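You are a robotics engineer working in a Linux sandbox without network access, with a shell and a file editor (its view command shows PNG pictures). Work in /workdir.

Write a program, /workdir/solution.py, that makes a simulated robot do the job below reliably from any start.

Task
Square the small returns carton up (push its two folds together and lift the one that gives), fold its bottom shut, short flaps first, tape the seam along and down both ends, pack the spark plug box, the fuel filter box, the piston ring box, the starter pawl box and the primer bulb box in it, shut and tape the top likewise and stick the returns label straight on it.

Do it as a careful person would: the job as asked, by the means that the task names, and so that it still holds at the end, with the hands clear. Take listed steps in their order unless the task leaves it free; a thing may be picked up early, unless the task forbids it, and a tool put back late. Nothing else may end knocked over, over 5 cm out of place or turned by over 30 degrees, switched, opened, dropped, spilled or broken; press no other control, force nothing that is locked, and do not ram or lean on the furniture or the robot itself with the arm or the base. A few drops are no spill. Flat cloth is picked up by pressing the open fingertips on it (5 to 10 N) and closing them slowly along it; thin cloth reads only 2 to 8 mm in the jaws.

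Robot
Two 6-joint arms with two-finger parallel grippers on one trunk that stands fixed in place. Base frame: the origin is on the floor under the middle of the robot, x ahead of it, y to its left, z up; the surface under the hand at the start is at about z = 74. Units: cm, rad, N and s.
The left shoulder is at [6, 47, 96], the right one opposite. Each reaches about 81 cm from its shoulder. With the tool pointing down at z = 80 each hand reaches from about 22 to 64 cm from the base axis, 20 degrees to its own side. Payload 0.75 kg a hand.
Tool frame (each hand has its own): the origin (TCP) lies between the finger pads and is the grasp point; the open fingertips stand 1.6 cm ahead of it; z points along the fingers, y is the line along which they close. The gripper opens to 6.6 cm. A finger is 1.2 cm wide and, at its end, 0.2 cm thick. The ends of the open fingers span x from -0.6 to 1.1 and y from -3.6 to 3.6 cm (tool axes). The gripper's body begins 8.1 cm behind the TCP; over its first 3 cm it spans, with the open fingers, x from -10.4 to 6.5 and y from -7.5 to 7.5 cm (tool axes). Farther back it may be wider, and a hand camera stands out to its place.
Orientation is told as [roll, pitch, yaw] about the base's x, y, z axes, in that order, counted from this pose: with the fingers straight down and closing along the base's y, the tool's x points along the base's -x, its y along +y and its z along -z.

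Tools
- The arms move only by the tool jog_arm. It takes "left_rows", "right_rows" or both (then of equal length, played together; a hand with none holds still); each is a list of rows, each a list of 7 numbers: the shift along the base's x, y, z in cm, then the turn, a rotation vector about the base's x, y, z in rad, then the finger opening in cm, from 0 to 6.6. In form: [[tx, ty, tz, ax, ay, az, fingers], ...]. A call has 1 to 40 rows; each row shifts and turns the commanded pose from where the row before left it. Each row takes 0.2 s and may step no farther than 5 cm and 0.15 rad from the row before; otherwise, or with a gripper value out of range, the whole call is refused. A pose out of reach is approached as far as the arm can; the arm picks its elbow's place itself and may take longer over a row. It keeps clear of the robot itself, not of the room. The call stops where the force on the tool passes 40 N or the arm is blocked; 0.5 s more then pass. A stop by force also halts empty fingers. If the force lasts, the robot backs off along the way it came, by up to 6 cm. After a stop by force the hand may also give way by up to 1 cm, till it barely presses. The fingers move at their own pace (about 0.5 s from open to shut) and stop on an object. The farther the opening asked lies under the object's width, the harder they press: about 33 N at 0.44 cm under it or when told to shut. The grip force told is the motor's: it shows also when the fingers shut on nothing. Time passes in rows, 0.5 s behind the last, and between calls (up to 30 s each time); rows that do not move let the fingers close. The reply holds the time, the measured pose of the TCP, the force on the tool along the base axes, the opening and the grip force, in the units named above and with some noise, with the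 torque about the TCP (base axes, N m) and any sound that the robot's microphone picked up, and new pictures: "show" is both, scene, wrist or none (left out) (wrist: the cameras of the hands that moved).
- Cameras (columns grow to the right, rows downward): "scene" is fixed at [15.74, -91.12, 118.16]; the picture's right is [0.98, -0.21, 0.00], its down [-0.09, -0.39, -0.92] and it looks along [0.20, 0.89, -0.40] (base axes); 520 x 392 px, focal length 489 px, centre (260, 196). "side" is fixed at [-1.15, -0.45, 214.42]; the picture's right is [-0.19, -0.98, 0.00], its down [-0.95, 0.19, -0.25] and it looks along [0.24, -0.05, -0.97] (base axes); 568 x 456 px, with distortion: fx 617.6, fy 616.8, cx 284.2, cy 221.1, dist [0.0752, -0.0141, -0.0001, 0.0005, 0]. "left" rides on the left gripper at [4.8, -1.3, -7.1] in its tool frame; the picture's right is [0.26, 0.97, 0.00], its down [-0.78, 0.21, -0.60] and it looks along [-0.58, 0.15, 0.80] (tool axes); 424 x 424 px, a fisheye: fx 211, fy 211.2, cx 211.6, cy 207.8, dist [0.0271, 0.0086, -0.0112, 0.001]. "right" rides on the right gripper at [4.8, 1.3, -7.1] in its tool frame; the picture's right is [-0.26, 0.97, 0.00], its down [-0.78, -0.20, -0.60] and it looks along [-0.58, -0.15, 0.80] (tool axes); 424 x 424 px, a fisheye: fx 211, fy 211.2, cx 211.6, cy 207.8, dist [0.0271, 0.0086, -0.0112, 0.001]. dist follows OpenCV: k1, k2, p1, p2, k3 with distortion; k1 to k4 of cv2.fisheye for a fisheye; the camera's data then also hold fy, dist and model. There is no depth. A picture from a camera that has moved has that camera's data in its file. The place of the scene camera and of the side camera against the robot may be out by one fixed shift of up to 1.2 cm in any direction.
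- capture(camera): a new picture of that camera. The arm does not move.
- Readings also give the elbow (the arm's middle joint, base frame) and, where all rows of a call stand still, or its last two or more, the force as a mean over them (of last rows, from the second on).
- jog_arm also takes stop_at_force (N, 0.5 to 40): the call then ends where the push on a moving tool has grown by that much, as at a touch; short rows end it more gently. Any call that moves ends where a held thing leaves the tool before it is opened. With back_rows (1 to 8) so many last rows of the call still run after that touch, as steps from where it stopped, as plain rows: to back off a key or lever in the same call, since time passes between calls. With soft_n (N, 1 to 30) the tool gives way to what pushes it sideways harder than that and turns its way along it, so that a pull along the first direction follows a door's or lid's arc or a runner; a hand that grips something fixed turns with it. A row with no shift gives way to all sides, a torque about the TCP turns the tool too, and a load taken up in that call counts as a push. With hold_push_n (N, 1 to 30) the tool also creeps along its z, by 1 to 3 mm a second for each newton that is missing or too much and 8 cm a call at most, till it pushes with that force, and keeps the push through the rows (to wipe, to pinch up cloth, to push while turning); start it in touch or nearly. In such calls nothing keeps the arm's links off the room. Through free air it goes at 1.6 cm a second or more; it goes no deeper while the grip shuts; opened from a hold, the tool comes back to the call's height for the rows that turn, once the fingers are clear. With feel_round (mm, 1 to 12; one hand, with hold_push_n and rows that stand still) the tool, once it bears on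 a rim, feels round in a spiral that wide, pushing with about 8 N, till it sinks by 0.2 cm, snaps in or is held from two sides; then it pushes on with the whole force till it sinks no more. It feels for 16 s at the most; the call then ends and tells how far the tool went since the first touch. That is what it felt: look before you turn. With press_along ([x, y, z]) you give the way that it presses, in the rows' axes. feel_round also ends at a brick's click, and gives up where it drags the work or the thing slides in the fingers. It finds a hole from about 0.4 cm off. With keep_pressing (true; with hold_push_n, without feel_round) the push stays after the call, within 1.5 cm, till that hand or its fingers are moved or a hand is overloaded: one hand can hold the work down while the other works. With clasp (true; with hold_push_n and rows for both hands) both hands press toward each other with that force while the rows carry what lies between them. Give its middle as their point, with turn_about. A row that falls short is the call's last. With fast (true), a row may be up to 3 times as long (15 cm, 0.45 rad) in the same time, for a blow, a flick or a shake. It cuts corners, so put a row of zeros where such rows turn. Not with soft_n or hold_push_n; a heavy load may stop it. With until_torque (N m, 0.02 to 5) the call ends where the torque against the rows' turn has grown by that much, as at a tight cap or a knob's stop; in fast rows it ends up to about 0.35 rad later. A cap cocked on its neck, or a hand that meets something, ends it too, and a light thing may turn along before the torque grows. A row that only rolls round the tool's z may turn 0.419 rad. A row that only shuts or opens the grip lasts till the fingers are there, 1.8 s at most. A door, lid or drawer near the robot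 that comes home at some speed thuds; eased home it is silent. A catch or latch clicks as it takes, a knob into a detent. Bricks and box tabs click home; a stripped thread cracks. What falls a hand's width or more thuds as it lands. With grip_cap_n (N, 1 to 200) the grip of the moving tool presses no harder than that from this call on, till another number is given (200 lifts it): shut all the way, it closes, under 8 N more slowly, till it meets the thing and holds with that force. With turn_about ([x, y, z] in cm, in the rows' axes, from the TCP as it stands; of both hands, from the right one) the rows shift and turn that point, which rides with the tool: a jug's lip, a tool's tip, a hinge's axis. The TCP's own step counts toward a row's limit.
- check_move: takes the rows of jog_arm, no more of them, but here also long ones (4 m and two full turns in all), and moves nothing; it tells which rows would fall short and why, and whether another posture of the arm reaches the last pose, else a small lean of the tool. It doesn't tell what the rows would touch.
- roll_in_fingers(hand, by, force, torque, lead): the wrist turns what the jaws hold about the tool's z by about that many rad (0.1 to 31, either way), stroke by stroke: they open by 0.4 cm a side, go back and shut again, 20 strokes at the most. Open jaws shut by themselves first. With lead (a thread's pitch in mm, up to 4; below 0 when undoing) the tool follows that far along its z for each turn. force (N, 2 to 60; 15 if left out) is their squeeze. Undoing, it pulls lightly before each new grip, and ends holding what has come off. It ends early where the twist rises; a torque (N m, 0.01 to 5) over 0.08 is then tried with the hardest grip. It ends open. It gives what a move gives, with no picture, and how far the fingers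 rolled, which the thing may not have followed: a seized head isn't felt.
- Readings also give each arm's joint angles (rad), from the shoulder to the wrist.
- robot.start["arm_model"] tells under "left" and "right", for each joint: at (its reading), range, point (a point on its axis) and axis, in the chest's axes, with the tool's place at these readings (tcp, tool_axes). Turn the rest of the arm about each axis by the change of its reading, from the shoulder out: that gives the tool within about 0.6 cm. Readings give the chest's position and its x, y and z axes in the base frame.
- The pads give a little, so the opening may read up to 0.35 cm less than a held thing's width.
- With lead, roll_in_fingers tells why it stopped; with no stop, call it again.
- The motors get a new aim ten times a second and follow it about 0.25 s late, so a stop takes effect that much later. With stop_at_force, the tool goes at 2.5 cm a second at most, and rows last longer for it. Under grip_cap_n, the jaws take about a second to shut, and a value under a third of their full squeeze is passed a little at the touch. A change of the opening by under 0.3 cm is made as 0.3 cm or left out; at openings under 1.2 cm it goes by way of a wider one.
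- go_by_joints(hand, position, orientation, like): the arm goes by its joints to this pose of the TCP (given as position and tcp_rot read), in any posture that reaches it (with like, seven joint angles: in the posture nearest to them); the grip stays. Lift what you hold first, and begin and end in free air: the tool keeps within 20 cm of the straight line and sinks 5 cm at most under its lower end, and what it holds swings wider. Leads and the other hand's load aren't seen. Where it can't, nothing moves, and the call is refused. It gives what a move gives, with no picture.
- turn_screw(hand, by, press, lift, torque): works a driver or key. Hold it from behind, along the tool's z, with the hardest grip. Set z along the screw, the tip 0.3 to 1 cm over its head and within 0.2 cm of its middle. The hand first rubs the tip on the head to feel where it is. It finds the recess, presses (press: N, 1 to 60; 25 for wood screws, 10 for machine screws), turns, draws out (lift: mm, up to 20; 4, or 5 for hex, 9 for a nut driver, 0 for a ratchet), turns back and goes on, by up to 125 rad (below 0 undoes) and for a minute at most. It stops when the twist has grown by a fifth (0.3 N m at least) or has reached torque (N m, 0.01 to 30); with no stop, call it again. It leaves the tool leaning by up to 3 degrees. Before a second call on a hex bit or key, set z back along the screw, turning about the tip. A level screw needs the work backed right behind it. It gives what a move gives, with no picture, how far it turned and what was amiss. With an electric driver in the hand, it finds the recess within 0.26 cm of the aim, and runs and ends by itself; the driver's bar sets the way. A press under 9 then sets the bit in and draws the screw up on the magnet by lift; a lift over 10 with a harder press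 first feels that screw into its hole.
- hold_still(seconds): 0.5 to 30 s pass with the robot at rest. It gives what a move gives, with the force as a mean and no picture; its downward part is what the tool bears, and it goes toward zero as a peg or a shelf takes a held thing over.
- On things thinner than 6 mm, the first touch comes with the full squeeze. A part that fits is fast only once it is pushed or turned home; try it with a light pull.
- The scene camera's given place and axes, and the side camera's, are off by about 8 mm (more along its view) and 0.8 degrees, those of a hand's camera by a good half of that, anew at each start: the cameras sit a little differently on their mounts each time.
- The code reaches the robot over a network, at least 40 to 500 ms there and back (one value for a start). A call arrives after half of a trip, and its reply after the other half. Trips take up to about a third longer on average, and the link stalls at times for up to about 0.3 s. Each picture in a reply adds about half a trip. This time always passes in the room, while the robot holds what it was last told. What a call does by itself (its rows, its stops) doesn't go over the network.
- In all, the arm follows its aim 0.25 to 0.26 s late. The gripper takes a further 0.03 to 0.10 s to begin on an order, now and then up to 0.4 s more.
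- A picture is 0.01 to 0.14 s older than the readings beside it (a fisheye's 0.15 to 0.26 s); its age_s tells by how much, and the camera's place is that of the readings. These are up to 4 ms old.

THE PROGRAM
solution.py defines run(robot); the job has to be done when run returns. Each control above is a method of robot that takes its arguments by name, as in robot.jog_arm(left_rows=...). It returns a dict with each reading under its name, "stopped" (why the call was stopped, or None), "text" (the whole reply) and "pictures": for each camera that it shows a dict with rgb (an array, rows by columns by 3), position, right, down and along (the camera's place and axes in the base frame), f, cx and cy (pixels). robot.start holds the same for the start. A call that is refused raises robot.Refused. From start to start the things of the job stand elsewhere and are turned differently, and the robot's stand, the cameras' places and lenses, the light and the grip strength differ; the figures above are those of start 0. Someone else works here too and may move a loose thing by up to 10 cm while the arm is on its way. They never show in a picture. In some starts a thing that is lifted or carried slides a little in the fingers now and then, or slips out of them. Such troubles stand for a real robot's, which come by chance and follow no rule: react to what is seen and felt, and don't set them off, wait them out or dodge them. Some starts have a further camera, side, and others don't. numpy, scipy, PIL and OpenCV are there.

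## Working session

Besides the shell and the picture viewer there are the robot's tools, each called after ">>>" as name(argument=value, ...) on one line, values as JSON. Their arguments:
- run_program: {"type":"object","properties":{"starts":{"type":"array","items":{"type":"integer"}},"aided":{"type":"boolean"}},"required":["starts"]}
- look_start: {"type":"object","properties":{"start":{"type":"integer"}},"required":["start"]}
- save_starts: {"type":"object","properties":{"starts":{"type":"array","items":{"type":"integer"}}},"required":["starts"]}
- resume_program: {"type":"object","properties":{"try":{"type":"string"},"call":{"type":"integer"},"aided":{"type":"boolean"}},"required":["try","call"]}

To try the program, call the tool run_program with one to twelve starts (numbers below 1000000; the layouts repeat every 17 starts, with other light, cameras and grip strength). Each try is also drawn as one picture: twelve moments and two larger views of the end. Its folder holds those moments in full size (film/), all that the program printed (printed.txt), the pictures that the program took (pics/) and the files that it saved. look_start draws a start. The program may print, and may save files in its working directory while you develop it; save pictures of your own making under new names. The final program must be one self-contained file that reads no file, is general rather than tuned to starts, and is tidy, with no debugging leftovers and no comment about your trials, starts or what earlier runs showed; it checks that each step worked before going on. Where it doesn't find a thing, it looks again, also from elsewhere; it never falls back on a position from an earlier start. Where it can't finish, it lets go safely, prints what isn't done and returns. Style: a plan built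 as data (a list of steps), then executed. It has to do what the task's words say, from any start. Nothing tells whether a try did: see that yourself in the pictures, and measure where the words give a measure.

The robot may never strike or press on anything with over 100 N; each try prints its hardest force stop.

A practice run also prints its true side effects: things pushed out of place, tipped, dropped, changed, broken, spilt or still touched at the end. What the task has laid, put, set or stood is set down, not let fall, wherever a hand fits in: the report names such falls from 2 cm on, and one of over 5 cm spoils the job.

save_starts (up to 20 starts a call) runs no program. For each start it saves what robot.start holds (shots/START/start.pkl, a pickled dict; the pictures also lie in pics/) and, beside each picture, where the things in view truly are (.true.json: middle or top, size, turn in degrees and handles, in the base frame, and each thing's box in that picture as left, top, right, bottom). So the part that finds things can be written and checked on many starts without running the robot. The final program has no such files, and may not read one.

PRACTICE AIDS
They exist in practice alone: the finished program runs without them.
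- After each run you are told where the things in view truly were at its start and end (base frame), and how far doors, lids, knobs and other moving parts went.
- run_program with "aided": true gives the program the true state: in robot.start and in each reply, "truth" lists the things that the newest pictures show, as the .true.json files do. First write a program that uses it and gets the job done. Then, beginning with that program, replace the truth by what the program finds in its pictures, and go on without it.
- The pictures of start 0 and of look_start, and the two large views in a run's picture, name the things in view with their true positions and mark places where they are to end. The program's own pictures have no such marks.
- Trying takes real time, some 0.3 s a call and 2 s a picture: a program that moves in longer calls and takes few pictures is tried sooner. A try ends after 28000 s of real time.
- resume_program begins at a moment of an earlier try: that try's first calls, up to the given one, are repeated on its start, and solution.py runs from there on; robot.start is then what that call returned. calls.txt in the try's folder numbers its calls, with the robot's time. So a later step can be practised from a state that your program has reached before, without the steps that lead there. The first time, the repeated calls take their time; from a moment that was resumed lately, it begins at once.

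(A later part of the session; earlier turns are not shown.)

```bash
cd /workdir && sed -n 1,85p src/e_steps.py && sed -n 432,745p src/e_steps.py
```

```text
# ---------------------------------------------------------------- squaring the carton up

STANDING = MAT + HINGE['long'] + FLAP  # the height of the carton's middle when it stands on its open flaps
UPRIGHT = MAT + RIM  # and when it stands on its shut bottom
SEAM = 122  # the way that the seam runs while both hands and the tape gun work on it
UPSIDE_DOWN = np.column_stack([EY, EX, -EZ])


Taken = collections.namedtuple('Taken', 'name hand width place pose bent')  # a thing in a hand, and where and how it was taken


class Job:
    """What the robot knows."""

    def __init__(self, robot):
        self.hands = Hands(robot, self.obstacles)
        self.eyes = Eyes(self.hands)
        self.carton = None
        self.homes = {}
        self.gun_tilt = 0
        self.held = None
        self.taken = None

    @property
    def spot(self):
        """Where on the mat the carton is worked on: clear of the board behind it, and within reach."""
        x = self.eyes.mat[0]
        return vec(x - np.interp(x, (36, 48), (0.5, 5.5)), 2.5, 0)

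    def obstacles(self, but=()):
        return self.eyes.obstacles(but) + (list(self.carton.panels().values()) if self.carton else [])

    def look(self, *walls):
        """Finds the standing carton anew, and the angles of these walls' upper flaps."""
        self.carton = self.eyes.carton(self.carton, [(wall, self.carton.up) for wall in walls])
        return self.carton

    def parked(self, hand):
        """The hand stands back from the carton, with its camera on it."""
        z = leaning(heading(62 * SIDE[hand]), 45)
        return self.spot + 84 * EZ - 31 * z, tool(z, x=-EZ), OPEN

    def park(self, *hands):
        self.hands.swing(**{hand: self.parked(hand) for hand in hands or HANDS})

    def reach_for(self, name, hand, bent, poses):
        """Swings a hand to the first of the poses() at a thing and moves it on through the others, looking from each.
        Tells whether the thing lay still."""
        self.hands.swing(**{hand: poses()[0]}, bent=bent)
        for k in range(1, len(poses())):
            if not self.eyes.still_there(name, hand):
                return False
            self.hands.settle(**{hand: poses()[k]})
        return self.eyes.still_there(name, hand)

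    def take(self, name, hand, *widths):
        """Shuts a hand on a thing, one of whose widths must then be felt."""
        arm = self.hands[hand]
        before = arm.grip
        self.hands.move(**{hand: (None, None, 0)}, wait=4)
        width = min(widths, key=lambda width: abs(width - arm.opening))
        self.taken = Taken(name, hand, width, self.eyes.places.pop(name), arm.aim, arm.q[4] < 0)
        if not self.holds():
            self.release(before, self.taken.place)
            raise Failed('the jaws do not shut on the %s' % name)

    def holds(self):
        return -0.5 < self.hands[self.taken.hand].opening - self.taken.width < 0.5

    def release(self, opening, place=None):
        """Opens the hand that has taken a thing, which then lies at this place on the table, if at any."""
        arm, name, self.taken = self.hands[self.taken.hand], self.taken.name, None
        arm.load, arm.cargo = EMPTY, np.zeros((0, 3))
        if place is not None:
            self.eyes.places[name] = place
        self.hands.move(**{arm.hand: (None, None, min(OPEN, opening))}, wait=3)


def get_ready(job):
    views = job.eyes.calibrate()
    for name in ('flat carton', 'tape gun', 'label', *BOXES):
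        job.eyes.find(name, views[-16 if name == 'flat carton' else -4:])
    job.homes = dict(job.eyes.places)


    raise Failed('the long flaps do not stay bent outward')


# ---------------------------------------------------------------- taping

SEAM_END = LONG / 2 + BOARD
GUN_HELD = (ROLLER - GUN_GRASP) * vec(1, -1, -1), np.diag([1.0, -1, -1])  # the roller's place and the gun's axes in the hand


def gun_axes(travel, lean):
    """The gun nose down, its handle leaning so far the way that it travels."""
    nose, side = -EZ * cosd(lean) - travel * sind(lean), EZ * sind(lean) - travel * cosd(lean)
    return np.column_stack([nose, side, np.cross(nose, side)])


def holding(job, roller, axes):
    """The right hand's pose that puts the gun's roller at this place."""
    p, R = job.held
    return roller - axes @ R.T @ p, axes @ R.T


def rearing(job, place, share):
    """The gun on its way from lying at a place to standing on its nose, which rests on the table all the while."""
    p, G = lying(place, TABLE + GUN_HALF)
    rim = p + G @ (ROLLER - GUN_HALF * EZ)
    rim = rim - share * max(0, rim[0] - 66) * EX
    G = between((rim, rot(G[:, 0], job.gun_tilt) @ G), (rim, gun_axes(heading(165), 40)), share)[1]
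    return holding(job, vec(rim[0], rim[1], TABLE + ROLLER_RADIUS * norm(G[:2, 2])) + GUN_HALF * G[:, 2], G)


def gun_aloft(job, place):
    p, G = lying(place, TABLE + GUN_HALF)
    nose = p + G @ ROLLER
    return holding(job, vec(min(nose[0] - 8, 58), nose[1] + 2, 84), gun_axes(heading(150), 5))


def show_gun(job):
    """Holds the gun over the seam's far end, and measures how it lies in the hand."""
    job.hands.settle(right=Roller(job).pose(-SEAM_END - 5, 6, -15), step=2.5, turn=0.08, tolerance=0.3)
    job.held = job.eyes.held_gun(job.held, job.carton.panels())


def check_grip(job):
    p, R = job.held
    along, _, outward = ROLLER - R.T @ p - GUN_GRASP
    if abs(along) > 2.2 or outward > 1.9 or norm(rotvec(R @ GUN_HELD[1].T)) > 0.16:
        raise Failed('the tape gun has slid in the fingers')


def take_gun(job):
    """Takes the gun by its handle, with the wrist bent back as the taping needs it, and rears it up on its nose."""
    H = job.hands

    def grasp():
        job.held = GUN_HELD
        for job.gun_tilt in range(25):
            at, R = rearing(job, job.eyes.places['tape gun'], 0)
            if all(-2.98 < inverse('right', at - back * R[:, 2], R, bent=True)[0][3] - H['right'].offset[3] < 0 for back in (0, 6, 14)):
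                return at, R
        raise Failed('the tape gun lies out of reach')

    def approach():
        at, R = grasp()
        return (at - 14 * R[:, 2], R, OPEN), (at - 6 * R[:, 2], R, 4.2)

    if 'tape gun' not in job.eyes.places:
        raise Failed('the tape gun is not at its place')
    if not any(job.reach_for('tape gun', 'right', True, approach) for _ in range(4)):
        raise Failed('the tape gun does not lie still')
    at, R = grasp()
    H.settle(right=(at - 0.6 * R[:, 2], R), step=1.5)
    H.move(right=(at,), wait=1)
    job.take('tape gun', 'right', GUN_WIDTH)
    H['right'].load = GUN_MASS / 2, job.held[0] * 0.45
    H.move(right=[rearing(job, job.taken.place, share) for share in np.linspace(0.1, 1, 10)], step=1.5, turn=0.06, wait=1)


def lift_gun(job):
    job.hands['right'].load = GUN_MASS, job.held[0] * 0.45
    job.hands.move(right=gun_aloft(job, job.taken.place), step=2, turn=0.06)
    show_gun(job)
    check_grip(job)


def return_gun(job):
    """Stands the gun on its nose and lowers it to where it lay."""
    H, home = job.hands, job.homes['tape gun']
    show_gun(job)
    H.settle(right=gun_aloft(job, home), step=2.5, turn=0.08, tolerance=0.3)
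    p, R = rearing(job, home, 1)
    H.move(right=(p + 2 * EZ, R), step=2, turn=0.06)
    H.move(right=(p, R), step=0.6)
    H['right'].load = GUN_MASS / 2, job.held[0] * 0.45
    H.move(right=[rearing(job, home, share) for share in np.linspace(0.9, 0, 10)], step=1.5, turn=0.06, wait=1)
    job.release(5.0, home)
    H.move(right=(H['right'].aim[0] - 14 * H['right'].aim[1][:, 2],), wait=1)
    job.eyes.still_there('tape gun', 'right')
    job.park('right')


def gun_way(job, goal):
    """The poses through which the fallen gun is best slid to a goal: to where there is room to turn it, round, and on."""
    start, others, ways = job.eyes.places['fallen gun'], job.obstacles(['fallen gun'])[1:], []
    outline = np.vstack([part.corners()[::3] for part in gun_parts(np.zeros(3), np.eye(3)).values()])
    least, roll = wrap(goal[2] - start[2]), start[5] + wrap(goal[5] - start[5])
    vias = [start[:2]] + [goal[:2] + (x, y) for x in (-6, 0, 6, 12) for y in (-14, -7, 0)]
    for turn, via in itertools.product((least, least - math.copysign(360, least)), vias):
        keys = [start] + [at_rest(place, roll) for place in ((*via, start[2]), (*via, start[2] + turn), (*goal[:2], start[2] + turn))]
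        way = [fallen(x) for a, b in zip(keys, keys[1:]) for x in np.linspace(a, b, math.ceil(norm((b - a) / (2, 2, 10, 1, 5, 5))), False)] + [fallen(goal)]
        gaps = np.min([solid.distance(np.array([p + outline @ G.T for p, G in way])).min(1) for solid in others], axis=0)
        ways.append(((gaps - np.minimum(2, gaps[0] + 0.4 * np.arange(len(way)))).min() - 0.02 * len(way), way))
    return max(ways, key=lambda pair: pair[0])[1]


def gun_grip(job, poses, part):
    """How the hand best takes a part of the fallen gun from above to lead it through these poses, if it can at all.
    Tells how many of them it gets through, the hand's pose in the gun's axes and the bend of its wrist."""
    arm, (p, G), others, options = job.hands['right'], poses[0], job.obstacles(['fallen gun'])[1:], []
    parts = KINDS['fallen gun'].shape(job.eyes.places['fallen gun'])
    beside = [parts[name] for name in {'handle': ('roll', 'plate'), 'roll': ('handle',), 'roller': ('roll',)}[part]]
    middle = parts[part].p
    closing = {'handle': G[:, 1], 'roll': G[:, 2], 'roller': unit(np.cross(EZ, middle - shoulder('right')))}[part]
    down = unit(closing * closing[2] - EZ)
    places = {'handle': [middle + u * G[:, 0] + 1.2 * down for u in (2.7, -0.5, -4)], 'roll': [middle - 0.25 * closing - 3.4 * down], 'roller': [middle]}[part]
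    for at, lean, skew, side, bent in itertools.product(places, (0, -20, 20, -40, 40, -55, 55), (0, -12, 12, -24, 24), (-1, 1), (False, True)):
        R = rot(np.cross(closing, down), skew) @ tool(rot(closing, lean) @ down, y=side * closing)
        inside, qs = (G.T @ (at - p), G.T @ R), []
        for pose in [(at - 8 * R[:, 2], R)] + [(a + A @ inside[0], A @ inside[1]) for a, A in poses]:
            q, margin = arm.joints_for(*pose, qs[-1] if qs else None, bent and not qs)
            if min(margin, arm.ease(q)) < 0.03 or qs and np.abs(q - qs[-1]).max() > 0.7:
                break
            qs.append(q)
        if len(qs) > 3 and clearance('right', qs[:2], hand_points(5), beside).min() > 0:
            count = np.argmin(np.r_[clearance('right', qs, hand_points(5)[::2], others) > 0.3, False]) - 1
            options += [(count - abs(lean) / 40 - abs(skew) / 3 - norm(at - p) / 8 - bent / 2, count, inside, bent)] * int(count > 2)
    return max(options, key=lambda option: option[0], default=())[1:]


def lead_gun(job, part, way, rolling=()):
    """Takes the fallen gun by a part, slides it as far as can be along its way(), rolls it if it gets to the end, and lets go.
    Tells whether the hand could get at that part."""
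    def hand_at(pose, back=0):
        return pose[0] + pose[1] @ (inside[0] - back * inside[1][:, 2]), pose[1] @ inside[1]

    H, grip, on_edge = job.hands, gun_grip(job, [*way(), *rolling], part), part == 'roll'
    if not grip:
        return False
    count, inside, bent = grip
    if job.reach_for('fallen gun', 'right', bent, lambda: [(*hand_at(fallen(job.eyes.places['fallen gun']), 8), OPEN)]):
        poses = way()
        poses, rolling = poses[:count], rolling if count > len(poses) + 6 else ()
        H.settle(right=(*hand_at(poses[0], 3.5), OPEN if on_edge else 5), step=1.5)
        H.move(right=hand_at(poses[0]), step=1.0, wait=1)
        job.take('fallen gun', 'right', 5.45 if on_edge else GUN_WIDTH)
        H.move(right=[hand_at(pose) for pose in (*((p + 1.2 * on_edge * EZ, G) for p, G in poses), poses[-1], *rolling)], step=1.2, turn=0.07, wait=1)
        job.release(OPEN)
        p, R = H['right'].aim
        H.move(right=[(p - 5 * R[:, 2],), within_reach('right', p - 6 * R[:, 2] + 6 * EZ, R)], step=2)
    return True


def shift_gun(job, home):
    """Slides the fallen gun toward its own place and, unless it lies right side up, rolls it on there by a quarter turn.
    Where the hand cannot take it for that, it is towed nearer by its roller."""
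    def towed():
        p, G = fallen(job.eyes.places['fallen gun'])
        return [(p + share * (home - p - G @ ROLLER - (12, 4, 0)) * vec(1, 1, 0), G) for share in np.linspace(0, 1, 12)]

    quarters = round(job.eyes.places['fallen gun'][5] / 90) % 4
    on_edge = quarters % 2
    goal, along = at_rest(home + (0, 7 * on_edge, 0), 90 * quarters), heading(home[2])
    (p, G), rim = fallen(goal), vec(*goal[:2], TABLE) + np.cross(along, EZ) * (2.7 if on_edge else ROLL_RADIUS)
    rolling = [(rim + rot(along, angle) @ (p - rim), rot(along, angle) @ G) for angle in np.linspace(0, 60 if on_edge else 80, 9) if quarters]
    if not lead_gun(job, 'roll' if on_edge else 'handle', lambda: gun_way(job, goal), rolling) and not lead_gun(job, 'roller', towed):
        raise Failed('the fallen gun lies out of reach')


def recover_gun(job):
    """Finds the gun after it has left the hand, and brings it back to its place, right side up."""
    eyes, offset = job.eyes, lambda turn: (rot(EZ, turn) @ ROLL) * vec(1, 1, 0)
    home = job.homes['tape gun'] + offset(job.homes['tape gun'][2])
    for _ in range(9):
        eyes.find('fallen gun', eyes.survey(FAR_SURVEY, ['right']))
        x = eyes.places['fallen gun']
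        if norm((x[:2] - home[:2]) / 4) < 1 and np.abs(wrap((x - at_rest(home, 0))[2:]) / (15, 1, 6, 8)).max() < 1:
            eyes.places['tape gun'] = eyes.places.pop('fallen gun')[:3] - offset(x[2])
            return
        shift_gun(job, home)
    raise Failed('the tape gun cannot be brought back to its place')


def hold_seam(job):
    """The left fingertips press both long flaps shut, toward the seam's near end."""
    H, c = job.hands, job.carton
    R = tool(leaning(-c.seam, 35), x=c.seam)
    at = c.top + 8.3 * c.seam + 0.25 * EZ
    H.swing(left=(at + 9 * EZ, R, OPEN))
    H.settle(left=(at + 6.5 * EZ,))
    H.move(left=(at - 2.2 * EZ,), step=0.8, wait=1)


class Roller:
    """Steers the gun's roller in the seam's plane: s along the seam from its middle, h above the carton's top."""

    def __init__(self, job):
        self.job, self.hands, self.top, self.seam, self.across = job, job.hands, job.carton.top, job.carton.seam, job.carton.across
        self.snug = job.hands['right'].opening
        self.aside = 0.0

    def pose(self, s, h, lean):
        return holding(self.job, self.top + s * self.seam + h * EZ + self.aside * self.across, gun_axes(self.seam, lean))

    def flattest(self, h):
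        """The lean at the far wall: as near level as the roll's room above the mat allows, since a slanted gun prises the jaws open."""
        room = lambda lean: self.top[2] + h + (gun_axes(self.seam, lean) @ (ROLL - ROLLER))[2] - ROLL_RADIUS - MAT
        return next((lean for lean in range(-72, -55) if room(lean) > 0.85), -55)

    def where(self):
        p, R = self.hands['right'].pose
        d = p + R @ self.job.held[0] - self.top
        return vec(d @ self.seam, d[2], d @ self.across)

    def go(self, *points, step=0.5):
        self.hands.move(right=[self.pose(*point) for point in points], step=step, turn=0.05, wait=1)
        if abs(self.hands['right'].opening - self.snug) > 0.25:
            raise Failed('the tape gun has twisted in the fingers')
        return self.where()

    def steer(self, *points):
        """A move in touch, after which the aim is shifted against the roller's drift from the seam."""
        s, h, off = self.go(*points)
        self.aside = np.clip(self.aside - 0.7 * off, -2, 2)
        return vec(s, h)

    def press(self, face, way, lean, bends, slide=vec(0, 0)):
        """Presses the roller on a face, with the arm giving way by more and more cm, until the tape is heard to stick; tells the aim that does it."""
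        aim, bend, depth, before = face, 0, 0, self.hands['right'].opening
        self.hands.heard('rip')
        for k, wanted in enumerate(bends):
            depth += wanted - bend
            aim = face + depth * way + k * slide
            bend = (aim - self.steer((*aim, lean))) @ way
            if self.hands.heard('rip') or self.hands['right'].opening > before + 0.06:
                break
        return aim


def roll_tape(job):
    """Rolls the tape up the far end and along the seam to beyond its middle, and cuts it off."""
    H, roller = job.hands, Roller(job)
    end, r = SEAM_END, ROLLER_RADIUS
    H.move(right=roller.pose(-end - 6, 0, -40), step=2, turn=0.06)
    H.settle(right=roller.pose(-end - 4, -3.6, roller.flattest(-4.4)), step=1.5, turn=0.06, tolerance=0.3)
    roller.aside = -0.5
    for h in (-4.4, -2.4, -0.5):
        lean = roller.flattest(h)
        roller.go((-end - r - 0.8, h + 0.6, lean))
        s, h = roller.press(vec(-end - r, h), vec(1, 0), lean, (1.0, 1.3, 1.6, 1.9), vec(0, -0.1))
        roller.go((-end - r - 0.8, h, lean))
    roller.aside = -0.5
    roller.go((-end - r - 0.5, 2, -50), (-end + 0.6, 2.4, -8))
    job.held = job.eyes.held_gun(job.held, job.carton.panels())
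    check_grip(job)
    roller.go((-end + 0.6, 2.2, -8))
    s, h = roller.press(vec(-end + 0.6, r), vec(0, -1), -8, (1.4, 1.8, 2.2))
    h -= 0.9
    for s in (-8, -4, 2.2):
        roller.steer((s, h, -7))
    H.move(right=[roller.pose(2.2, 4, -6), roller.pose(-9, 6, -8)], step=1.0, turn=0.06)
    H.shift(left=5 * EZ, step=1.0)
    job.park('left')
    job.carton.flaps.update({(wall, job.carton.up): 90 for wall in WALLS})


def taped_halves(job):
    """Looks at the seam from both its ends: which spots of its far half and of its near half are taped."""
    c = job.look()
    shut, sprung = (folded(folded(c, ('front', c.up), angle), ('back', c.up), angle) for angle in (90, 50))
    if job.eyes.rather(sprung, shut):
        job.carton = sprung
        return [False], [False]
    job.carton, z = shut, leaning(heading(100), 45)
    job.hands.swing(right=(*within_reach('right', c.top - LONG / 2 * c.seam - 20 * z, tool(z, x=-EZ)), OPEN))
    views = job.eyes.views()
    return job.eyes.taped(views, c, -1), job.eyes.taped(views, c, 1)


def tape_seam(job):
    """Tapes the seam from its far end, turns the carton half round and does so again, till no spot is seen bare."""
    if 'tape gun' not in job.eyes.places and not execute(job, 'bring the tape gun back', 3, recover_gun):
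        stand_back(job)
    turn_carton(job, SEAM)
    for attempt in range(7):
        far, near = (all(spots[:8 if attempt > 3 else 9]) for spots in taped_halves(job))
        if far and near:
            return
        if far:
            turn_carton(job, SEAM, half_round=True)
        take_gun(job)
        hold_seam(job)
        lift_gun(job)
        roll_tape(job)
        return_gun(job)
    raise Failed('the tape does not stick all along the seam')


# ---------------------------------------------------------------- packing

# For each box: its place along the seam, and across it from the carton's middle. The tall ones stand clear of the short flaps' swing.
SLOTS = {'spark plug box': (1.6, -2.6), 'fuel filter box': (-3.2, -3.2), 'piston ring box': (-5.4, 4.2), 'starter pawl box': (5.6, 3.8),
         'primer bulb box': (-0.1, 4.9)}
Grasp = collections.namedtuple('Grasp', 'room hand turn tilt roll onward bent wide')
```

```bash
cd /workdir && cat src/a_geometry.py && cat src/f_plan.py && cat src/c_carton.py
```

```text
import collections
import copy
import itertools
import math
import re

import cv2
import numpy as np
from scipy.optimize import least_squares, minimize
from scipy.spatial.transform import Rotation

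# ---------------------------------------------------------------- geometry

EX, EY, EZ = np.eye(3)
TABLE, MAT = 74.0, 74.2


class Failed(Exception):
    """A step could not be done."""


class Stopped(Failed):
    """The robot broke a move off."""


def vec(*values):
    return np.array(values, float)


def norm(v):
    return float(np.linalg.norm(v))


def unit(v):
    return np.asarray(v, float) / norm(v)


def sind(deg):
    return math.sin(math.radians(deg))


def cosd(deg):
    return math.cos(math.radians(deg))


def wrap(deg, period=360):
    return (deg + period / 2) % period - period / 2


def heading(deg):
    return vec(cosd(deg), sind(deg), 0)


def azimuth(v):
    return math.degrees(math.atan2(v[1], v[0]))


def turned(rotvec):
    return Rotation.from_rotvec(rotvec).as_matrix()


def rot(axis, deg):
    return turned(unit(axis) * math.radians(deg))


def rotvec(R):
    return Rotation.from_matrix(R).as_rotvec()


def tool(z, x=None, y=None):
    """Tool axes with the fingers along z and its x (camera side) or y (closing line) as near as can be to the one given."""
    z = unit(z)
    y = np.cross(z, x) if y is None else np.asarray(y, float)
    y = unit(y - z * (y @ z))
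    return np.column_stack([np.cross(y, z), y, z])


def leaning(toward, deg):
    """The direction that points down and by so many degrees toward a level direction."""
    return -EZ * cosd(deg) + toward * sind(deg)


def between(a, b, t):
    return a[0] + (b[0] - a[0]) * t, turned(rotvec(b[1] @ a[1].T) * t) @ a[1]


class Solid:
    """A box with its middle, its axes (columns) and its size."""

    def __init__(self, middle, axes, size):
        self.p, self.R, self.half = np.asarray(middle, float), np.asarray(axes, float), np.asarray(size, float) / 2

    def distance(self, points):
        d = np.abs((points - self.p) @ self.R) - self.half
        return np.linalg.norm(np.maximum(d, 0), axis=-1) + np.minimum(d.max(-1), 0)

    def hides(self, eye, points, short=0.3):
        """Which of the points lie behind this box as seen from the eye."""
        o, d = (eye - self.p) @ self.R, (points - eye) @ self.R
        d = np.where(np.abs(d) < 1e-9, 1e-9, d)
        a, b = (-self.half - o) / d, (self.half - o) / d
        enter, leave = np.minimum(a, b).max(-1), np.maximum(a, b).min(-1)
        return (enter < leave) & (leave > 0) & (enter < 1 - short / np.linalg.norm(d, axis=-1))

    def outline(self):
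        return self.half[:2] * np.array([(1, 1), (-1, 1), (-1, -1), (1, -1)])

    def corners(self):
        return self.p + np.array([(*corner, z) for corner in self.outline() for z in (-self.half[2], self.half[2])]) @ self.R.T

    def marks(self, eye, spacing):
        """Points on the edges that face the eye (in halves of the size) and each one's direction, in the solid's own axes."""
        e, h, corners = (eye - self.p) @ self.R, self.half[2], self.outline()
        onward = np.roll(corners, -1, 0)
        facing = ((onward - corners)[:, ::-1] * vec(1, -1) * (e[:2] - corners)).sum(1) > 0
        thick, lines = self.half.min() > 0.3, []
        for a, b, side, before in zip(corners, onward, facing, np.roll(facing, 1)):
            lines += [((*a, s * h), (*b, s * h)) for s in (-1, 1) if side != (s * e[2] > h) or side and thick]
            lines += [((*a, -h), (*a, h))] * int(side != before or side and thick and len(corners) == 4)
        a, b = np.reshape(lines, (-1, 2, 3)).transpose(1, 0, 2)
        lengths = np.linalg.norm(b - a, axis=1)
        counts = np.ceil(lengths / spacing - 0.3).astype(int)
        shares = np.array([(k + 0.5) / n for n in counts for k in range(n)])
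        a, b, lengths = (np.repeat(v, counts, axis=0) for v in (a, b, lengths))
        return (a + (b - a) * shares[:, None]) / self.half, (b - a) / lengths[:, None]


class Drum(Solid):
    """A cylinder along the z of its axes."""

    def outline(self):
        return self.half[0] * np.array([heading(a)[:2] for a in range(0, 360, 15)])

    def distance(self, points):
        q = (points - self.p) @ self.R
        return np.maximum(np.hypot(q[..., 0], q[..., 1]) - self.half[0], np.abs(q[..., 2]) - self.half[2])

    def hides(self, eye, points, short=0.3):
        return Solid(self.p, self.R, self.half * vec(1.6, 1.6, 2)).hides(eye, points, short)


class Blade(Solid):
    """A thin plate that tapers to one corner."""

    def outline(self):
        return self.half[:2] * np.array([(-1, -0.48), (1, -1), (0.16, 1), (-1, 0.95)])

    def hides(self, eye, points, short=0.3):
        o, d, corners = (eye - self.p) @ self.R, (points - eye) @ self.R, self.outline()
        at = o[:2] - o[2] * d[:, :2] / np.where(np.abs(d[:, 2:]) < 1e-9, 1e-9, d[:, 2:])
        inward = (np.roll(corners, -1, 0) - corners)[:, ::-1] * vec(-1, 1)
        return super().hides(eye, points, short) & (((at[:, None] - corners) * inward).sum(-1) > 0).all(1)


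# ---------------------------------------------------------------- the plan

# Each step: what it does, how often it may be tried, its function and that function's arguments.
PLAN = [
    ('find the things', 2, get_ready),
    ('push the flat carton open', 3, push_folds),
    ('stand it bottom up', 1, stand_up),
    ('square it up', 3, square_up),
    ('fold the short bottom flaps', 3, fold_short_flaps),
    ('turn it for the taping', 3, turn_carton, SEAM),
    ('fold the long bottom flaps', 3, fold_long_flaps),
    ('tape the bottom seam', 5, tape_seam),
    ('turn the carton over', 3, turn_over),
    ('turn it for the packing', 3, turn_carton, SEAM),
    ('spread the long top flaps', 3, spread_flaps),
    *(('pack the ' + name, 5, pack_box, name) for name in SLOTS),
    ('fold the short top flaps', 3, fold_short_flaps),
    ('fold the long top flaps', 3, fold_long_flaps),
    ('tape the top seam', 5, tape_seam),
    ('turn it for the label', 3, turn_carton, SEAM),
    ('peel the label off', 4, take_label),
    ('lay the label on the top', 2, lay_label),
    ('press the label down', 1, press_label),
]


def stand_back(job):
    """After a mishap: draws both hands back, puts down the gun or a box that one of them holds, and parks them."""
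    H = job.hands
    if job.taken and (job.taken.name == 'fallen gun' or not job.holds()):
        job.release(job.taken.width + 1.3, job.taken.place if job.taken.name == 'label' else None)
    for hand in HANDS:
        H[hand].bias = np.zeros(6)
    H.move(step=1.5, **{hand: within_reach(hand, H[hand].aim[0] - 3 * H[hand].aim[1][:, 2] + 5 * EZ, H[hand].aim[1]) for hand in HANDS})
    if job.taken and job.taken.name == 'tape gun':
        job.park('left')
        return_gun(job)
    elif job.taken and job.taken.name in BOXES:
        set_box_down(job, np.zeros(3))
    job.park(*('right',) if job.taken else HANDS)


def let_go(job):
    """Leaves the work with both hands empty and clear of it."""
    for _ in range(3):
        try:
            stand_back(job)
            if job.taken:
                at, R = job.taken.pose
                job.hands.swing(left=(at + 8 * EZ, R), bent=True)
                job.hands.move(left=(at + 2 * EZ,), step=1.0)
                job.release(2.5, job.taken.place)
                stand_back(job)
            return
        except Exception as trouble:
            print('While letting go: %s.' % trouble)


def execute(job, what, tries, step, *arguments):
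    """Does a step, and after a mishap stands back, looks and does it again. Tells whether it is done."""
    for attempt in range(tries):
        try:
            if attempt:
                stand_back(job)
                if job.carton and not job.taken:
                    job.look()
            step(job, *arguments)
            return True
        except Exception as trouble:
            print('Trying to %s: %s.' % (what, trouble))
    return False


def run(robot):
    job = Job(robot)
    for k, step in enumerate(PLAN):
        if not execute(job, *step):
            let_go(job)
            print('Not done: %s.' % '; '.join(what for what, *_ in PLAN[k:]))
            return
    print('The carton is packed, taped and labelled.')


# ---------------------------------------------------------------- the carton

LONG, SHORT, BOARD = 22.0, 15.0, 0.35  # inside measures and the board's thickness
HINGE = {'long': 5.03, 'short': 4.68}  # from the middle to the flaps' hinges
FLAP = 7.55
RIM = HINGE['long'] + BOARD / 2
FLOOR = MAT + 2 * BOARD  # the height of its floor when it stands upright
WALLS = ('front', 'right', 'back', 'left')


class Carton:
    """The carton's middle, its axes (x along the front wall to its left, y from the front wall inward, z from bottom to top),
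    the angle between the front and right walls (0 flat, 90 square) and each flap's angle (0 in line with its wall, 90 shut)."""

    def __init__(self, p, R, angle=90.0):
        self.p, self.R, self.angle = p, R, angle
        self.flaps = {(wall, end): 0.0 for wall in WALLS for end in (-1, 1)}

    def wall(self, name):
        """The middle of a wall's inner face, its outward normal, its level direction and its width."""
        long, short = self.R[:, 0], self.R @ vec(-cosd(self.angle), sind(self.angle), 0)
        along, across, width, depth = (long, short, LONG, SHORT) if name in ('front', 'back') else (short, long, SHORT, LONG)
        across = across * (1 if name in ('back', 'left') else -1)
        out = np.cross(self.R[:, 2], along)
        return self.p + across * depth / 2, out * np.sign(out @ across), along, width

    def flap(self, name, end, angle=None):
        """The middle of a flap's hinge, the way from it to the free edge, and the flap's outward normal."""
        middle, out, _, width = self.wall(name)
        angle = self.flaps[name, end] if angle is None else angle
        up = end * self.R[:, 2]
        hinge = middle + out * BOARD / 2 + up * HINGE['long' if width == LONG else 'short']
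        return hinge, up * cosd(angle) - out * sind(angle), out * cosd(angle) + up * sind(angle)

    @property
    def seam(self):
        return unit(self.R[:, 0] * vec(1, 1, 0))

    @property
    def across(self):
        """The level direction square to the seam, away from the robot."""
        return np.cross(self.seam, EZ)

    @property
    def up(self):
        """The end that is uppermost: -1 for the bottom, 1 for the top."""
        return 1 if self.R[2, 2] > 0 else -1

    @property
    def top(self):
        return self.p + RIM * EZ

    def facing(self, seam):
        """The same carton, which looks alike from both sides, with its walls named so that its seam runs about this way."""
        if self.seam @ heading(seam) > 0:
            return self
        other = Carton(self.p, self.R * vec(-1, -1, 1), self.angle)
        other.flaps = {(WALLS[WALLS.index(wall) - 2], end): angle for (wall, end), angle in self.flaps.items()}
        return other

    def surrounds(self, place):
        return all((vec(*place[:2], middle[2]) - middle) @ out < 0 for middle, out, _, _ in map(self.wall, WALLS))

    def long_wall(self, hand):
        """The long wall on this hand's side."""
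        return 'front' if (hand == 'left') == (self.up > 0) else 'back'

    def panels(self):
        solids = {}
        for name in WALLS:
            middle, out, along, width = self.wall(name)
            height = 2 * HINGE['long' if width == LONG else 'short']
            solids[name] = Solid(middle + out * BOARD / 2, np.column_stack([along, self.R[:, 2], out]), (width, height, BOARD))
            for end in (-1, 1):
                hinge, way, normal = self.flap(name, end)
                solids[name, end] = Solid(hinge + way * FLAP / 2, np.column_stack([along, way, normal]), (width - 0.5, FLAP, BOARD))
        return solids


# ---------------------------------------------------------------- the other things

# The tape gun's axes: toward its nose, toward the side where the tape runs, and up as it lies on the table.
ROLLER, ROLLER_RADIUS, GUN_HALF = vec(14.2, -5.1, 0), 1.15, 2.9
GUN_GRASP, GUN_WIDTH, GUN_MASS = vec(-6.0, -1.7, -1.9), 2.2, 0.45
HANDLE, ROLL, ROLL_RADIUS = vec(-8.74, -1.77, 0.05), vec(3.65, 0.95, 0.15), 5.42
BOXES = {'spark plug box': (8.8, 2.6, 2.6), 'fuel filter box': (7.5, 3.8, 3.4), 'piston ring box': (5.2, 5.2, 2.0),
         'starter pawl box': (6.4, 4.2, 2.4), 'primer bulb box': (4.2, 4.0, 3.2)}
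LABEL, FEEDER_TOP, PINCH = (11.4, 7.6), 81.5, 1.5
```

```bash
cd /workdir && cat src/b_arms.py
```

```text
# ---------------------------------------------------------------- arms

HANDS = ('left', 'right')
SIDE = {'left': -1, 'right': 1}
OPEN = 6.6
UPPER, BEND, FORE, WRIST = math.hypot(30, 6), math.atan2(6, 30), 30.0, 20.0
LOW = vec(-3.05, -1.80, 0.06, -3.05, -1.82, -3.05)
HIGH = vec(3.05, 1.21, 3.08, 3.05, 2.18, 3.05)
FRICTION = np.radians([0.16, 0.48, 0.11, 0.17, 0.25, 0.14])  # how far each joint trails its aim
LOADED = np.radians([0, 0.082, 0.082, 0, 0, 0])  # and how much farther for each N m on it
SAG = np.radians([0, 0.188, 0.094, 0.5, 0.4, 0.9])  # how far each N m bends it
BIAS = vec(0.018, 0.02, 0.025, 0.03, 0.03, 0.03)  # the most, in rad, that each may be left off besides
STRAIGHT = 0.13  # rad: a wrist bent by less counts as straight
TIP = vec(0.3, 0, 1.6)  # the point between the fingertips, from the TCP: every pose below is that of this point
DOWN = np.diag([-1.0, 1.0, -1.0])
EMPTY = 0.0, np.zeros(3)
# How far an arm's build is likely to be off: its joints' zeros, its camera's turn and place, its foot's tilt and place, its links' lengths.
FLAWS = np.r_[np.radians([1.2, 0.5, 0.5, 4, 4, 4]), np.radians([0.4] * 3), [0.5] * 3, np.radians([0.3] * 2), 0.5, 0.3, 0.3, 0.15, 0.15]


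def about_z(a):
    c, s = math.cos(a), math.sin(a)
    return np.array([[c, -s, 0], [s, c, 0], [0, 0, 1.0]])


def about_y(a):
    c, s = math.cos(a), math.sin(a)
    return np.array([[c, 0, s], [0, 1.0, 0], [-s, 0, c]])


def shoulder(hand):
    return vec(6, -47 * SIDE[hand], 96)


def hand_for(place):
    return 'left' if place[1] > 0 else 'right'


def links(hand, q):
    """Elbow, wrist and tool axes at these joint angles."""
    s = SIDE[hand]
    waist = about_z(s * q[0])
    elbow = shoulder(hand) + UPPER * (waist @ about_y(q[1] + BEND))[:, 2]
    fore = waist @ about_y(q[1] + q[2])
    return elbow, elbow + FORE * fore[:, 2], fore @ about_z(s * q[3]) @ about_y(q[4]) @ about_z(s * q[5])


def forward(hand, q):
    _, wrist, R = links(hand, q)
    return wrist + R @ (TIP + WRIST * EZ), R


def inverse(hand, p, R, near=None, bent=False):
    """Joint angles for a pose, and the margin to the nearest limit (below zero: out of reach).
    The wrist is bent forward, or back if so asked, or whichever is nearer to the angles given."""
    s = SIDE[hand]
    w = p - R @ (TIP + WRIST * EZ) - shoulder(hand)
    spare = (UPPER + FORE - 0.6 - norm(w)) / 10
    d = min(max(norm(w), 5), UPPER + FORE - 0.3)
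    waist = math.atan2(w[1], w[0])
    lean = math.atan2(math.hypot(w[0], w[1]), w[2])
    upper = lean - math.acos((UPPER ** 2 + d * d - FORE ** 2) / (2 * UPPER * d)) - BEND
    fore = lean + math.acos((FORE ** 2 + d * d - UPPER ** 2) / (2 * FORE * d))
    M = (about_z(waist) @ about_y(fore)).T @ R
    pitch = math.acos(np.clip(M[2, 2], -1, 1))
    roll, spin = s * math.atan2(M[1, 2], M[0, 2]), s * math.atan2(M[2, 1], -M[2, 0])
    q = vec(s * waist, upper, fore - upper, roll, pitch, spin)
    flipped = vec(*q[:3], wrap(roll + math.pi, math.tau), -pitch, wrap(spin + math.pi, math.tau))
    if bent or near is not None and np.abs(flipped - near).sum() < np.abs(q - near).sum():
        q = flipped
    return q, min(spare, (q - LOW).min(), (HIGH - q).min())


def within_reach(hand, p, R):
    """The pose, with the tool leaned away from its shoulder as far as the arm's length asks."""
    for _ in range(20):
        w = p - R @ (TIP + WRIST * EZ) - shoulder(hand)
        if norm(w) < 58.5:
            break
        R = turned(unit(np.cross(R[:, 2], w)) * (norm(w) - 58.45) / 22) @ R
    return p, R


def weight_moments(hand, q, load):
    """What the arm's own weight and its load (kg, and where in the hand) do to each joint, in N m."""
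    s, top = SIDE[hand], shoulder(hand)
    elbow, wrist, R = links(hand, q)
    level = about_z(s * q[0])[:, 1]
    fore = (wrist - elbow) / FORE
    axes = (s * EZ, level, level, s * fore, rot(fore, s * math.degrees(q[3])) @ level, s * R[:, 2])
    masses = ((0.8, (top + elbow) / 2, 2), (0.85, (elbow + wrist) / 2, 3), (0.9, wrist + R @ vec(-1.5, 0, 9), 6),
              (load[0], wrist + R @ (TIP + WRIST * EZ + load[1]), 6))
    return vec(*(sum(np.cross(at - pivot, -0.098 * mass * EZ) @ axis for mass, at, last in masses if j < last)
                 for j, (pivot, axis) in enumerate(zip((top, top, elbow, elbow, wrist, wrist), axes))))


def hand_points(opening):
    """Points on the outside of a hand, in tool axes from the point between its fingertips."""
    points = []
    for back in (0, 0.7, 1.5, 2.5, 3.5, 4.5, 5.5, 7.3, 9.2):
        half, thick = min(0.6 + 0.37 * back, 3.2), min(0.2 + 0.39 * back, 2.3)
        points += [(x * half, s * (opening / 2 + y * thick), -back) for x in (-1, 0, 1) for y in (0, 1) for s in (-1, 1)]
    points += [(x * (3.0 - 0.12 * abs(y)) - 0.3, y, z) for x in (-1, 0, 1) for y in np.linspace(-7.7, 7.7, 9) for z in (-9.4, -12.5)]
    points += [(x, y, z) for x, z in ((4, -8.6), (5.4, -8.1), (6.3, -9.3), (5.2, -10.6)) for y in (-2.2, 0, 2.2)]
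    points += [(x, y, z) for x, z in ((-5.5, -13), (-7, -12), (-8.6, -11.2), (-10.2, -11.6), (-11.2, -13.8), (-7.5, -16)) for y in (-2.3, 0, 2.3)]
    points += [(x, y, z) for x in (-3, 2.6) for y in (-2.8, 2.8) for z in (-15, -18, -21.6, -24)]
    return np.array(points, float)


def arm_solids(hand, q, opening):
    elbow, wrist, R = links(hand, q)
    parts = (((0, 0, -1.5), (3, opening + 2, 3)), ((0, 0, -6), (6, opening + 4.6, 6.4)), ((-0.3, 0, -10.9), (6, 15.4, 3.3)),
             ((4.6, 0, -9.4), (3.6, 4.6, 2.8)), ((-8, 0, -13.6), (6.4, 4.6, 4.8)), ((-0.3, 0, -18.5), (6, 6, 12)))
    solids = [Solid(wrist + R @ (TIP + WRIST * EZ + middle), R, size) for middle, size in parts]
    level = about_z(SIDE[hand] * q[0])[:, 1]
    return solids + [Solid((a + b) / 2, tool(b - a, y=level), (7, 7, norm(b - a) + 4)) for a, b in ((shoulder(hand), elbow), (elbow, wrist))]


def clearance(hand, qs, outline, solids):
    """For each set of joint angles, the least distance from the hand's outline and the forearm to the solids."""
    points = []
    for q in qs:
        elbow, wrist, R = links(hand, q)
        points.append(np.vstack([wrist + (outline + TIP + WRIST * EZ) @ R.T, np.linspace(elbow, wrist, 6)]))
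    radius = np.r_[np.zeros(len(outline)), np.full(6, 3.5)]
    return np.min([(solid.distance(np.array(points)) - radius).min(1) for solid in solids], axis=0)


class Arm:
    """One arm: its flaws, what it was last told, and where it truly is."""

    def __init__(self, hand, reply):
        self.hand = hand
        self.calibrate(np.zeros(len(FLAWS)))
        self.bias = np.zeros(6)
        self.lead = np.zeros(6)
        self.load = EMPTY
        self.cargo = np.zeros((0, 3))
        self.adrift = False
        self.grip = OPEN
        self.read(reply)
        self.rest()
        self.sent = forward(hand, self.joints - SAG * weight_moments(hand, self.joints, EMPTY))

    def read(self, reply):
        hand = self.hand
        R = Rotation.from_euler('xyz', reply[hand + '_tcp_rot']).as_matrix() @ DOWN
        self.told = np.array(reply[hand + '_position'], float) + R @ TIP, R
        self.joints = np.delete(np.array(reply[hand + '_joint angles'], float), 2)
        self.force = np.array(reply[hand + '_contact_force'], float)
        self.opening = reply[hand + '_opening']

    def calibrate(self, flaws):
        self.offset, self.mount, tilt, self.foot, self.longer = np.split(flaws, (6, 12, 14, 17))
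        self.tilt = turned((*tilt, 0))

    def adopt(self, flaws):
        """Goes on from where it is with newly learnt flaws."""
        sent = self.sent
        self.calibrate(flaws)
        self.rest()
        self.sent = sent

    def pose_at(self, q):
        """The hand's true pose at these true joint angles."""
        top, (elbow, wrist, R) = shoulder(self.hand), links(self.hand, q)
        reach = (elbow - top) * (1 + self.longer[0] / UPPER) + (wrist - elbow) * (1 + self.longer[1] / FORE) + R @ (TIP + WRIST * EZ)
        return top + self.foot + self.tilt @ reach, self.tilt @ R

    def joints_for(self, p, R, near=None, bent=False):
        q = inverse(self.hand, p, R, near, bent)[0]
        return inverse(self.hand, p + forward(self.hand, q)[0] - self.pose_at(q)[0], self.tilt.T @ R, near, bent)

    @property
    def pose(self):
        (p, R), (a, A), (b, B) = self.told, forward(self.hand, self.joints), self.pose_at(self.joints + self.offset)
        return p + b - a, B @ A.T @ R

    @property
    def error(self):
        return self.pose[0] - self.aim[0]

    def rest(self):
        """Take the arm's aim to be where it is, as the robot does after a stop."""
        self.sent, self.aim, self.q = self.told, self.pose, self.joints + self.offset
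        self.driven = self.q - self.bias

    def learn(self):
        """In free air, what is left between the aim and the hand is allowed for from now on."""
        if norm(self.error) > 1.8:
            raise Stopped('the %s hand is held up by something' % self.hand)
        self.bias = np.clip(self.bias + self.joints + self.offset - self.q, -BIAS, BIAS)

    def ease(self, q):
        """How far, in rad, these true joint angles keep from the joints' limits and from a straight wrist."""
        readings = q - self.offset
        return min((readings - LOW).min(), (HIGH - readings).min(), abs(readings[4]) - 0.2)

    def command(self, q):
        """The joint angles to ask for in order to get these true ones, with friction and sag allowed for."""
        self.aim, self.q = self.pose_at(q), q
        driven, moments = q - self.bias, weight_moments(self.hand, q, self.load)
        band = 0.92 * (FRICTION + LOADED * np.abs(moments))
        self.lead, self.driven = np.clip(self.lead + 12 * (driven - self.driven), -band, band), driven
        return np.clip(driven - self.offset + self.lead - SAG * moments, LOW, HIGH)

    def row_to(self, q, grip):
        """The row that takes the hand to these true joint angles, and whether it gets there."""
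        self.grip = grip
        p, R = forward(self.hand, self.command(q))
        tcp = self.sent[0] - self.sent[1] @ TIP
        shift, turn = p - R @ TIP - tcp, rotvec(R @ self.sent[1].T)
        share = min(1, 4.9 / (norm(shift) + 1e-9), 0.148 / (norm(turn) + 1e-9))
        R = turned(turn * share) @ self.sent[1]
        self.sent = tcp + shift * share + R @ TIP, R
        return [round(float(v), 5) for v in (*shift * share, *turn * share, grip)], share == 1


class Hands:
    """Moves both arms along true poses."""

    def __init__(self, robot, obstacles):
        self.robot, self.obstacles = robot, obstacles
        self.arms = {hand: Arm(hand, robot.start) for hand in HANDS}
        self.sounds = []

    def __getitem__(self, hand):
        return self.arms[hand]

    def call(self, name, **arguments):
        try:
            reply = getattr(self.robot, name)(**arguments)
        except self.robot.Refused as refusal:
            raise Failed(str(refusal))
        if 'left_tcp_rot' in reply:
            for arm in self.arms.values():
                arm.read(reply)
        self.sounds += [word for line in re.findall('heard: (.*)', reply['text']) for word in re.findall('[a-z]+', line)]
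        return reply

    def heard(self, sound):
        """How often this sound has been heard since it was last asked for."""
        heard, self.sounds = self.sounds.count(sound), [other for other in self.sounds if other != sound]
        return heard

    def play(self, tracks, wait=0):
        """Runs tracks: for each hand a list of joint angles, each with an opening."""
        rows, before = [], {hand: self[hand].q for hand in tracks}
        for k in range(max(map(len, tracks.values()))):
            goal = {hand: track[min(k, len(track) - 1)] for hand, track in tracks.items()}
            n = max(self.rows_between(hand, before[hand], q, 4.4, 0.13) for hand, (q, _) in goal.items())
            rows += [{hand: (before[hand] + (q - before[hand]) * (i + 1) / n, grip) for hand, (q, grip) in goal.items()} for i in range(n)]
            before = {hand: q for hand, (q, _) in goal.items()}
        rows += rows[-1:] * wait
        while rows:
            straight = lambda row: [hand for hand, (q, _) in row.items() if abs(q[4] - self[hand].offset[4]) < STRAIGHT]
            # With a straight wrist a pose does not tell its joints apart, so that stretch is done by the joints.
            beyond = next((k for k, row in enumerate(rows) if not straight(row)), len(rows) - 1)
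            if straight(rows[0]) and all([self.by_joints(hand, q) for hand, (q, _) in rows[beyond].items()]):
                rows = rows[beyond:]
            part = {hand + '_rows': [] for hand in tracks}
            for _ in range(40):
                steps = {hand: self[hand].row_to(*rows[0][hand]) for hand in tracks}
                for hand, (row, _) in steps.items():
                    part[hand + '_rows'].append(row)
                if all(there for _, there in steps.values()):
                    rows.pop(0)
                if not rows or straight(rows[0]):
                    break
            reply = self.call('jog_arm', show='none', **part)
            astray = [hand for hand in tracks if np.abs(self[hand].joints + self[hand].offset - self[hand].q).max() > 0.5]
            if reply['stopped'] or astray or 'out of reach' in reply['text']:
                for hand, arm in self.arms.items():
                    if not self.by_joints(hand, arm.joints + arm.offset if hand in tracks else arm.q):
                        arm.rest()
                        arm.adrift = True
                raise Stopped(reply['stopped'] or 'the arm fell short')

    def by_joints(self, hand, q):
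        """The robot's own move by its joints, which also settles what the arm was last told. Tells whether the robot took it."""
        arm = copy.copy(self[hand])
        joints = arm.command(q)
        p, R = forward(hand, joints)
        try:
            self.call('go_by_joints', hand=hand, position=(p - R @ TIP).tolist(), like=np.insert(joints, 2, 0).tolist(),
                      orientation=Rotation.from_matrix(R @ DOWN).as_euler('xyz').tolist())
        except Failed:
            return False
        self[hand].command(q)
        self[hand].sent, self[hand].adrift = (p, R), False
        return True

    @staticmethod
    def rows_between(hand, a, b, step, turn):
        poses = [forward(hand, a + (b - a) * t) for t in np.linspace(0, 1, 5)]
        longest = max(max(norm(u[0] - v[0]) / step, norm(rotvec(u[1] @ v[1].T)) / turn) for u, v in zip(poses, poses[1:]))
        return max(1, math.ceil(max(4 * longest, np.abs(b - a).max() / 0.25) - 1e-6))

    def move(self, step=3.0, turn=0.11, wait=0, **paths):
        """Straight lines through the waypoints (position, axes, opening) of each hand; what is left out stays."""
        paths = {hand: path if isinstance(path, list) else [path] for hand, path in paths.items()}
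        at = {hand: (*self[hand].aim, self[hand].grip) for hand in paths}
        q = {hand: self[hand].q for hand in paths}
        tracks = {hand: [] for hand in paths}
        for k in range(max(map(len, paths.values()))):
            to = {}
            for hand, path in paths.items():
                point = (*path[min(k, len(path) - 1)], None, None, None)
                to[hand] = tuple(old if new is None else new for old, new in zip(at[hand], point))
            n = max(1, *(math.ceil(max(norm(to[h][0] - at[h][0]) / step, norm(rotvec(to[h][1] @ at[h][1].T)) / turn) - 1e-6) for h in paths))
            for hand in paths:
                for i in range(n):
                    q[hand] = self.solve(hand, between(at[hand], to[hand], (i + 1) / n), q[hand])
                    tracks[hand].append((q[hand], to[hand][2]))
            at = to
        self.play(tracks, wait)

    def follow(self, poses, **options):
        """Both hands through a list of waypoints, each of which names the hands."""
        self.move(**{hand: [pose[hand] for pose in poses] for hand in poses[0]}, **options)

    def shift(self, step=3.0, **shifts):
        self.move(step=step, **{hand: (self[hand].aim[0] + shift,) for hand, shift in shifts.items()})

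    def solve(self, hand, pose, near):
        q, margin = self[hand].joints_for(*pose, near)
        if margin < -0.15 or np.abs(q - near).max() > 2.0:
            raise Failed('the %s hand cannot get there' % hand)
        return q

    def room(self, route, grips, solids):
        """By how much a route of joint angles keeps more than its due distance from the solids and from the other arm."""
        samples = {hand: [self[hand].q] for hand in HANDS}
        for a, b in zip(route, route[1:]):
            n = max(self.rows_between(hand, a[hand], b[hand], 3, 0.2) for hand in a)
            for hand in HANDS:
                samples[hand] += list(np.linspace(a[hand], b[hand], n + 1)[1:]) if hand in a else [self[hand].q] * n
        spare = 9
        for hand, other in (HANDS, HANDS[::-1]):
            if hand in grips:
                qs, outline = samples[hand], np.vstack([hand_points(grips[hand])[::2], self[hand].cargo])
                gaps = np.minimum(clearance(hand, qs, outline, solids), [
                    clearance(hand, [q], outline, arm_solids(other, o, grips.get(other, self[other].grip)))[0] for q, o in zip(qs, samples[other])])
                steps = np.arange(len(qs))
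                due = np.minimum(3, np.minimum(gaps[0] + 0.3 * steps, gaps[-1] + 0.3 * steps[::-1]))
                strain = max(weight_moments(hand, q, self[hand].load)[1] for q in qs[1:-1] or qs)
                spare = min(spare, (gaps - due).min(), 12.5 - strain)
        return spare

    def swing(self, bent=False, **goals):
        """A move through free air, evenly in all joints, by a detour where something is in the way."""
        grips = {hand: goal[2] if len(goal) > 2 else self[hand].grip for hand, goal in goals.items()}
        start, end = {hand: self[hand].q for hand in goals}, {hand: self[hand].joints_for(*goal[:2], bent=bent)[0] for hand, goal in goals.items()}
        solids, rng = self.obstacles(), np.random.default_rng(0)

        def raised(qs, up):
            poses = {hand: forward(hand, q) for hand, q in qs.items()}
            return {hand: np.clip(inverse(hand, *within_reach(hand, p + up * EZ, R), qs[hand])[0], LOW + 0.1, HIGH - 0.1) for hand, (p, R) in poses.items()}

        def routes():
            yield start, end
            for up in (5, 10, 16):
                yield start, raised(start, up), raised(end, up), end
            for k in range(60):
                a, b = raised(start, rng.uniform(0, 12)), raised(end, rng.uniform(0, 12))
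                via = {hand: (a[hand] + b[hand]) / 2 + rng.normal(vec(-0.5, -0.5, -0.3, 0, 0, 0)) * (0.15 + k / 150) for hand in goals}
                yield start, a, {hand: np.clip(q, LOW + 0.1, HIGH - 0.1) for hand, q in via.items()}, b, end

        best = -99, None
        for route in routes():
            best = max(best, (self.room(route, grips, solids), route), key=lambda pair: pair[0])
            if best[0] > -0.5:
                break
        if best[0] < -2.5:
            raise Failed('there is no way for the %s hand' % ' and '.join(goals))
        self.play({hand: [(qs[hand], grips[hand]) for qs in best[1][1:]] for hand in goals}, 1)
        for hand in goals:
            if self[hand].adrift:
                self.by_joints(hand, self[hand].q)
            self[hand].learn()

    def settle(self, tolerance=0.15, **goals):
        """A move that ends in free air, with what the soft joints leave over taken out."""
        hands = [hand for hand in HANDS if hand in goals]
        self.move(wait=1, **goals)
        for _ in range(3):
            hands = [hand for hand in hands if norm(self[hand].error) > tolerance]
            if not hands:
                break
            for hand in hands:
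                self[hand].learn()
            self.move(wait=1, **{hand: () for hand in hands})
```

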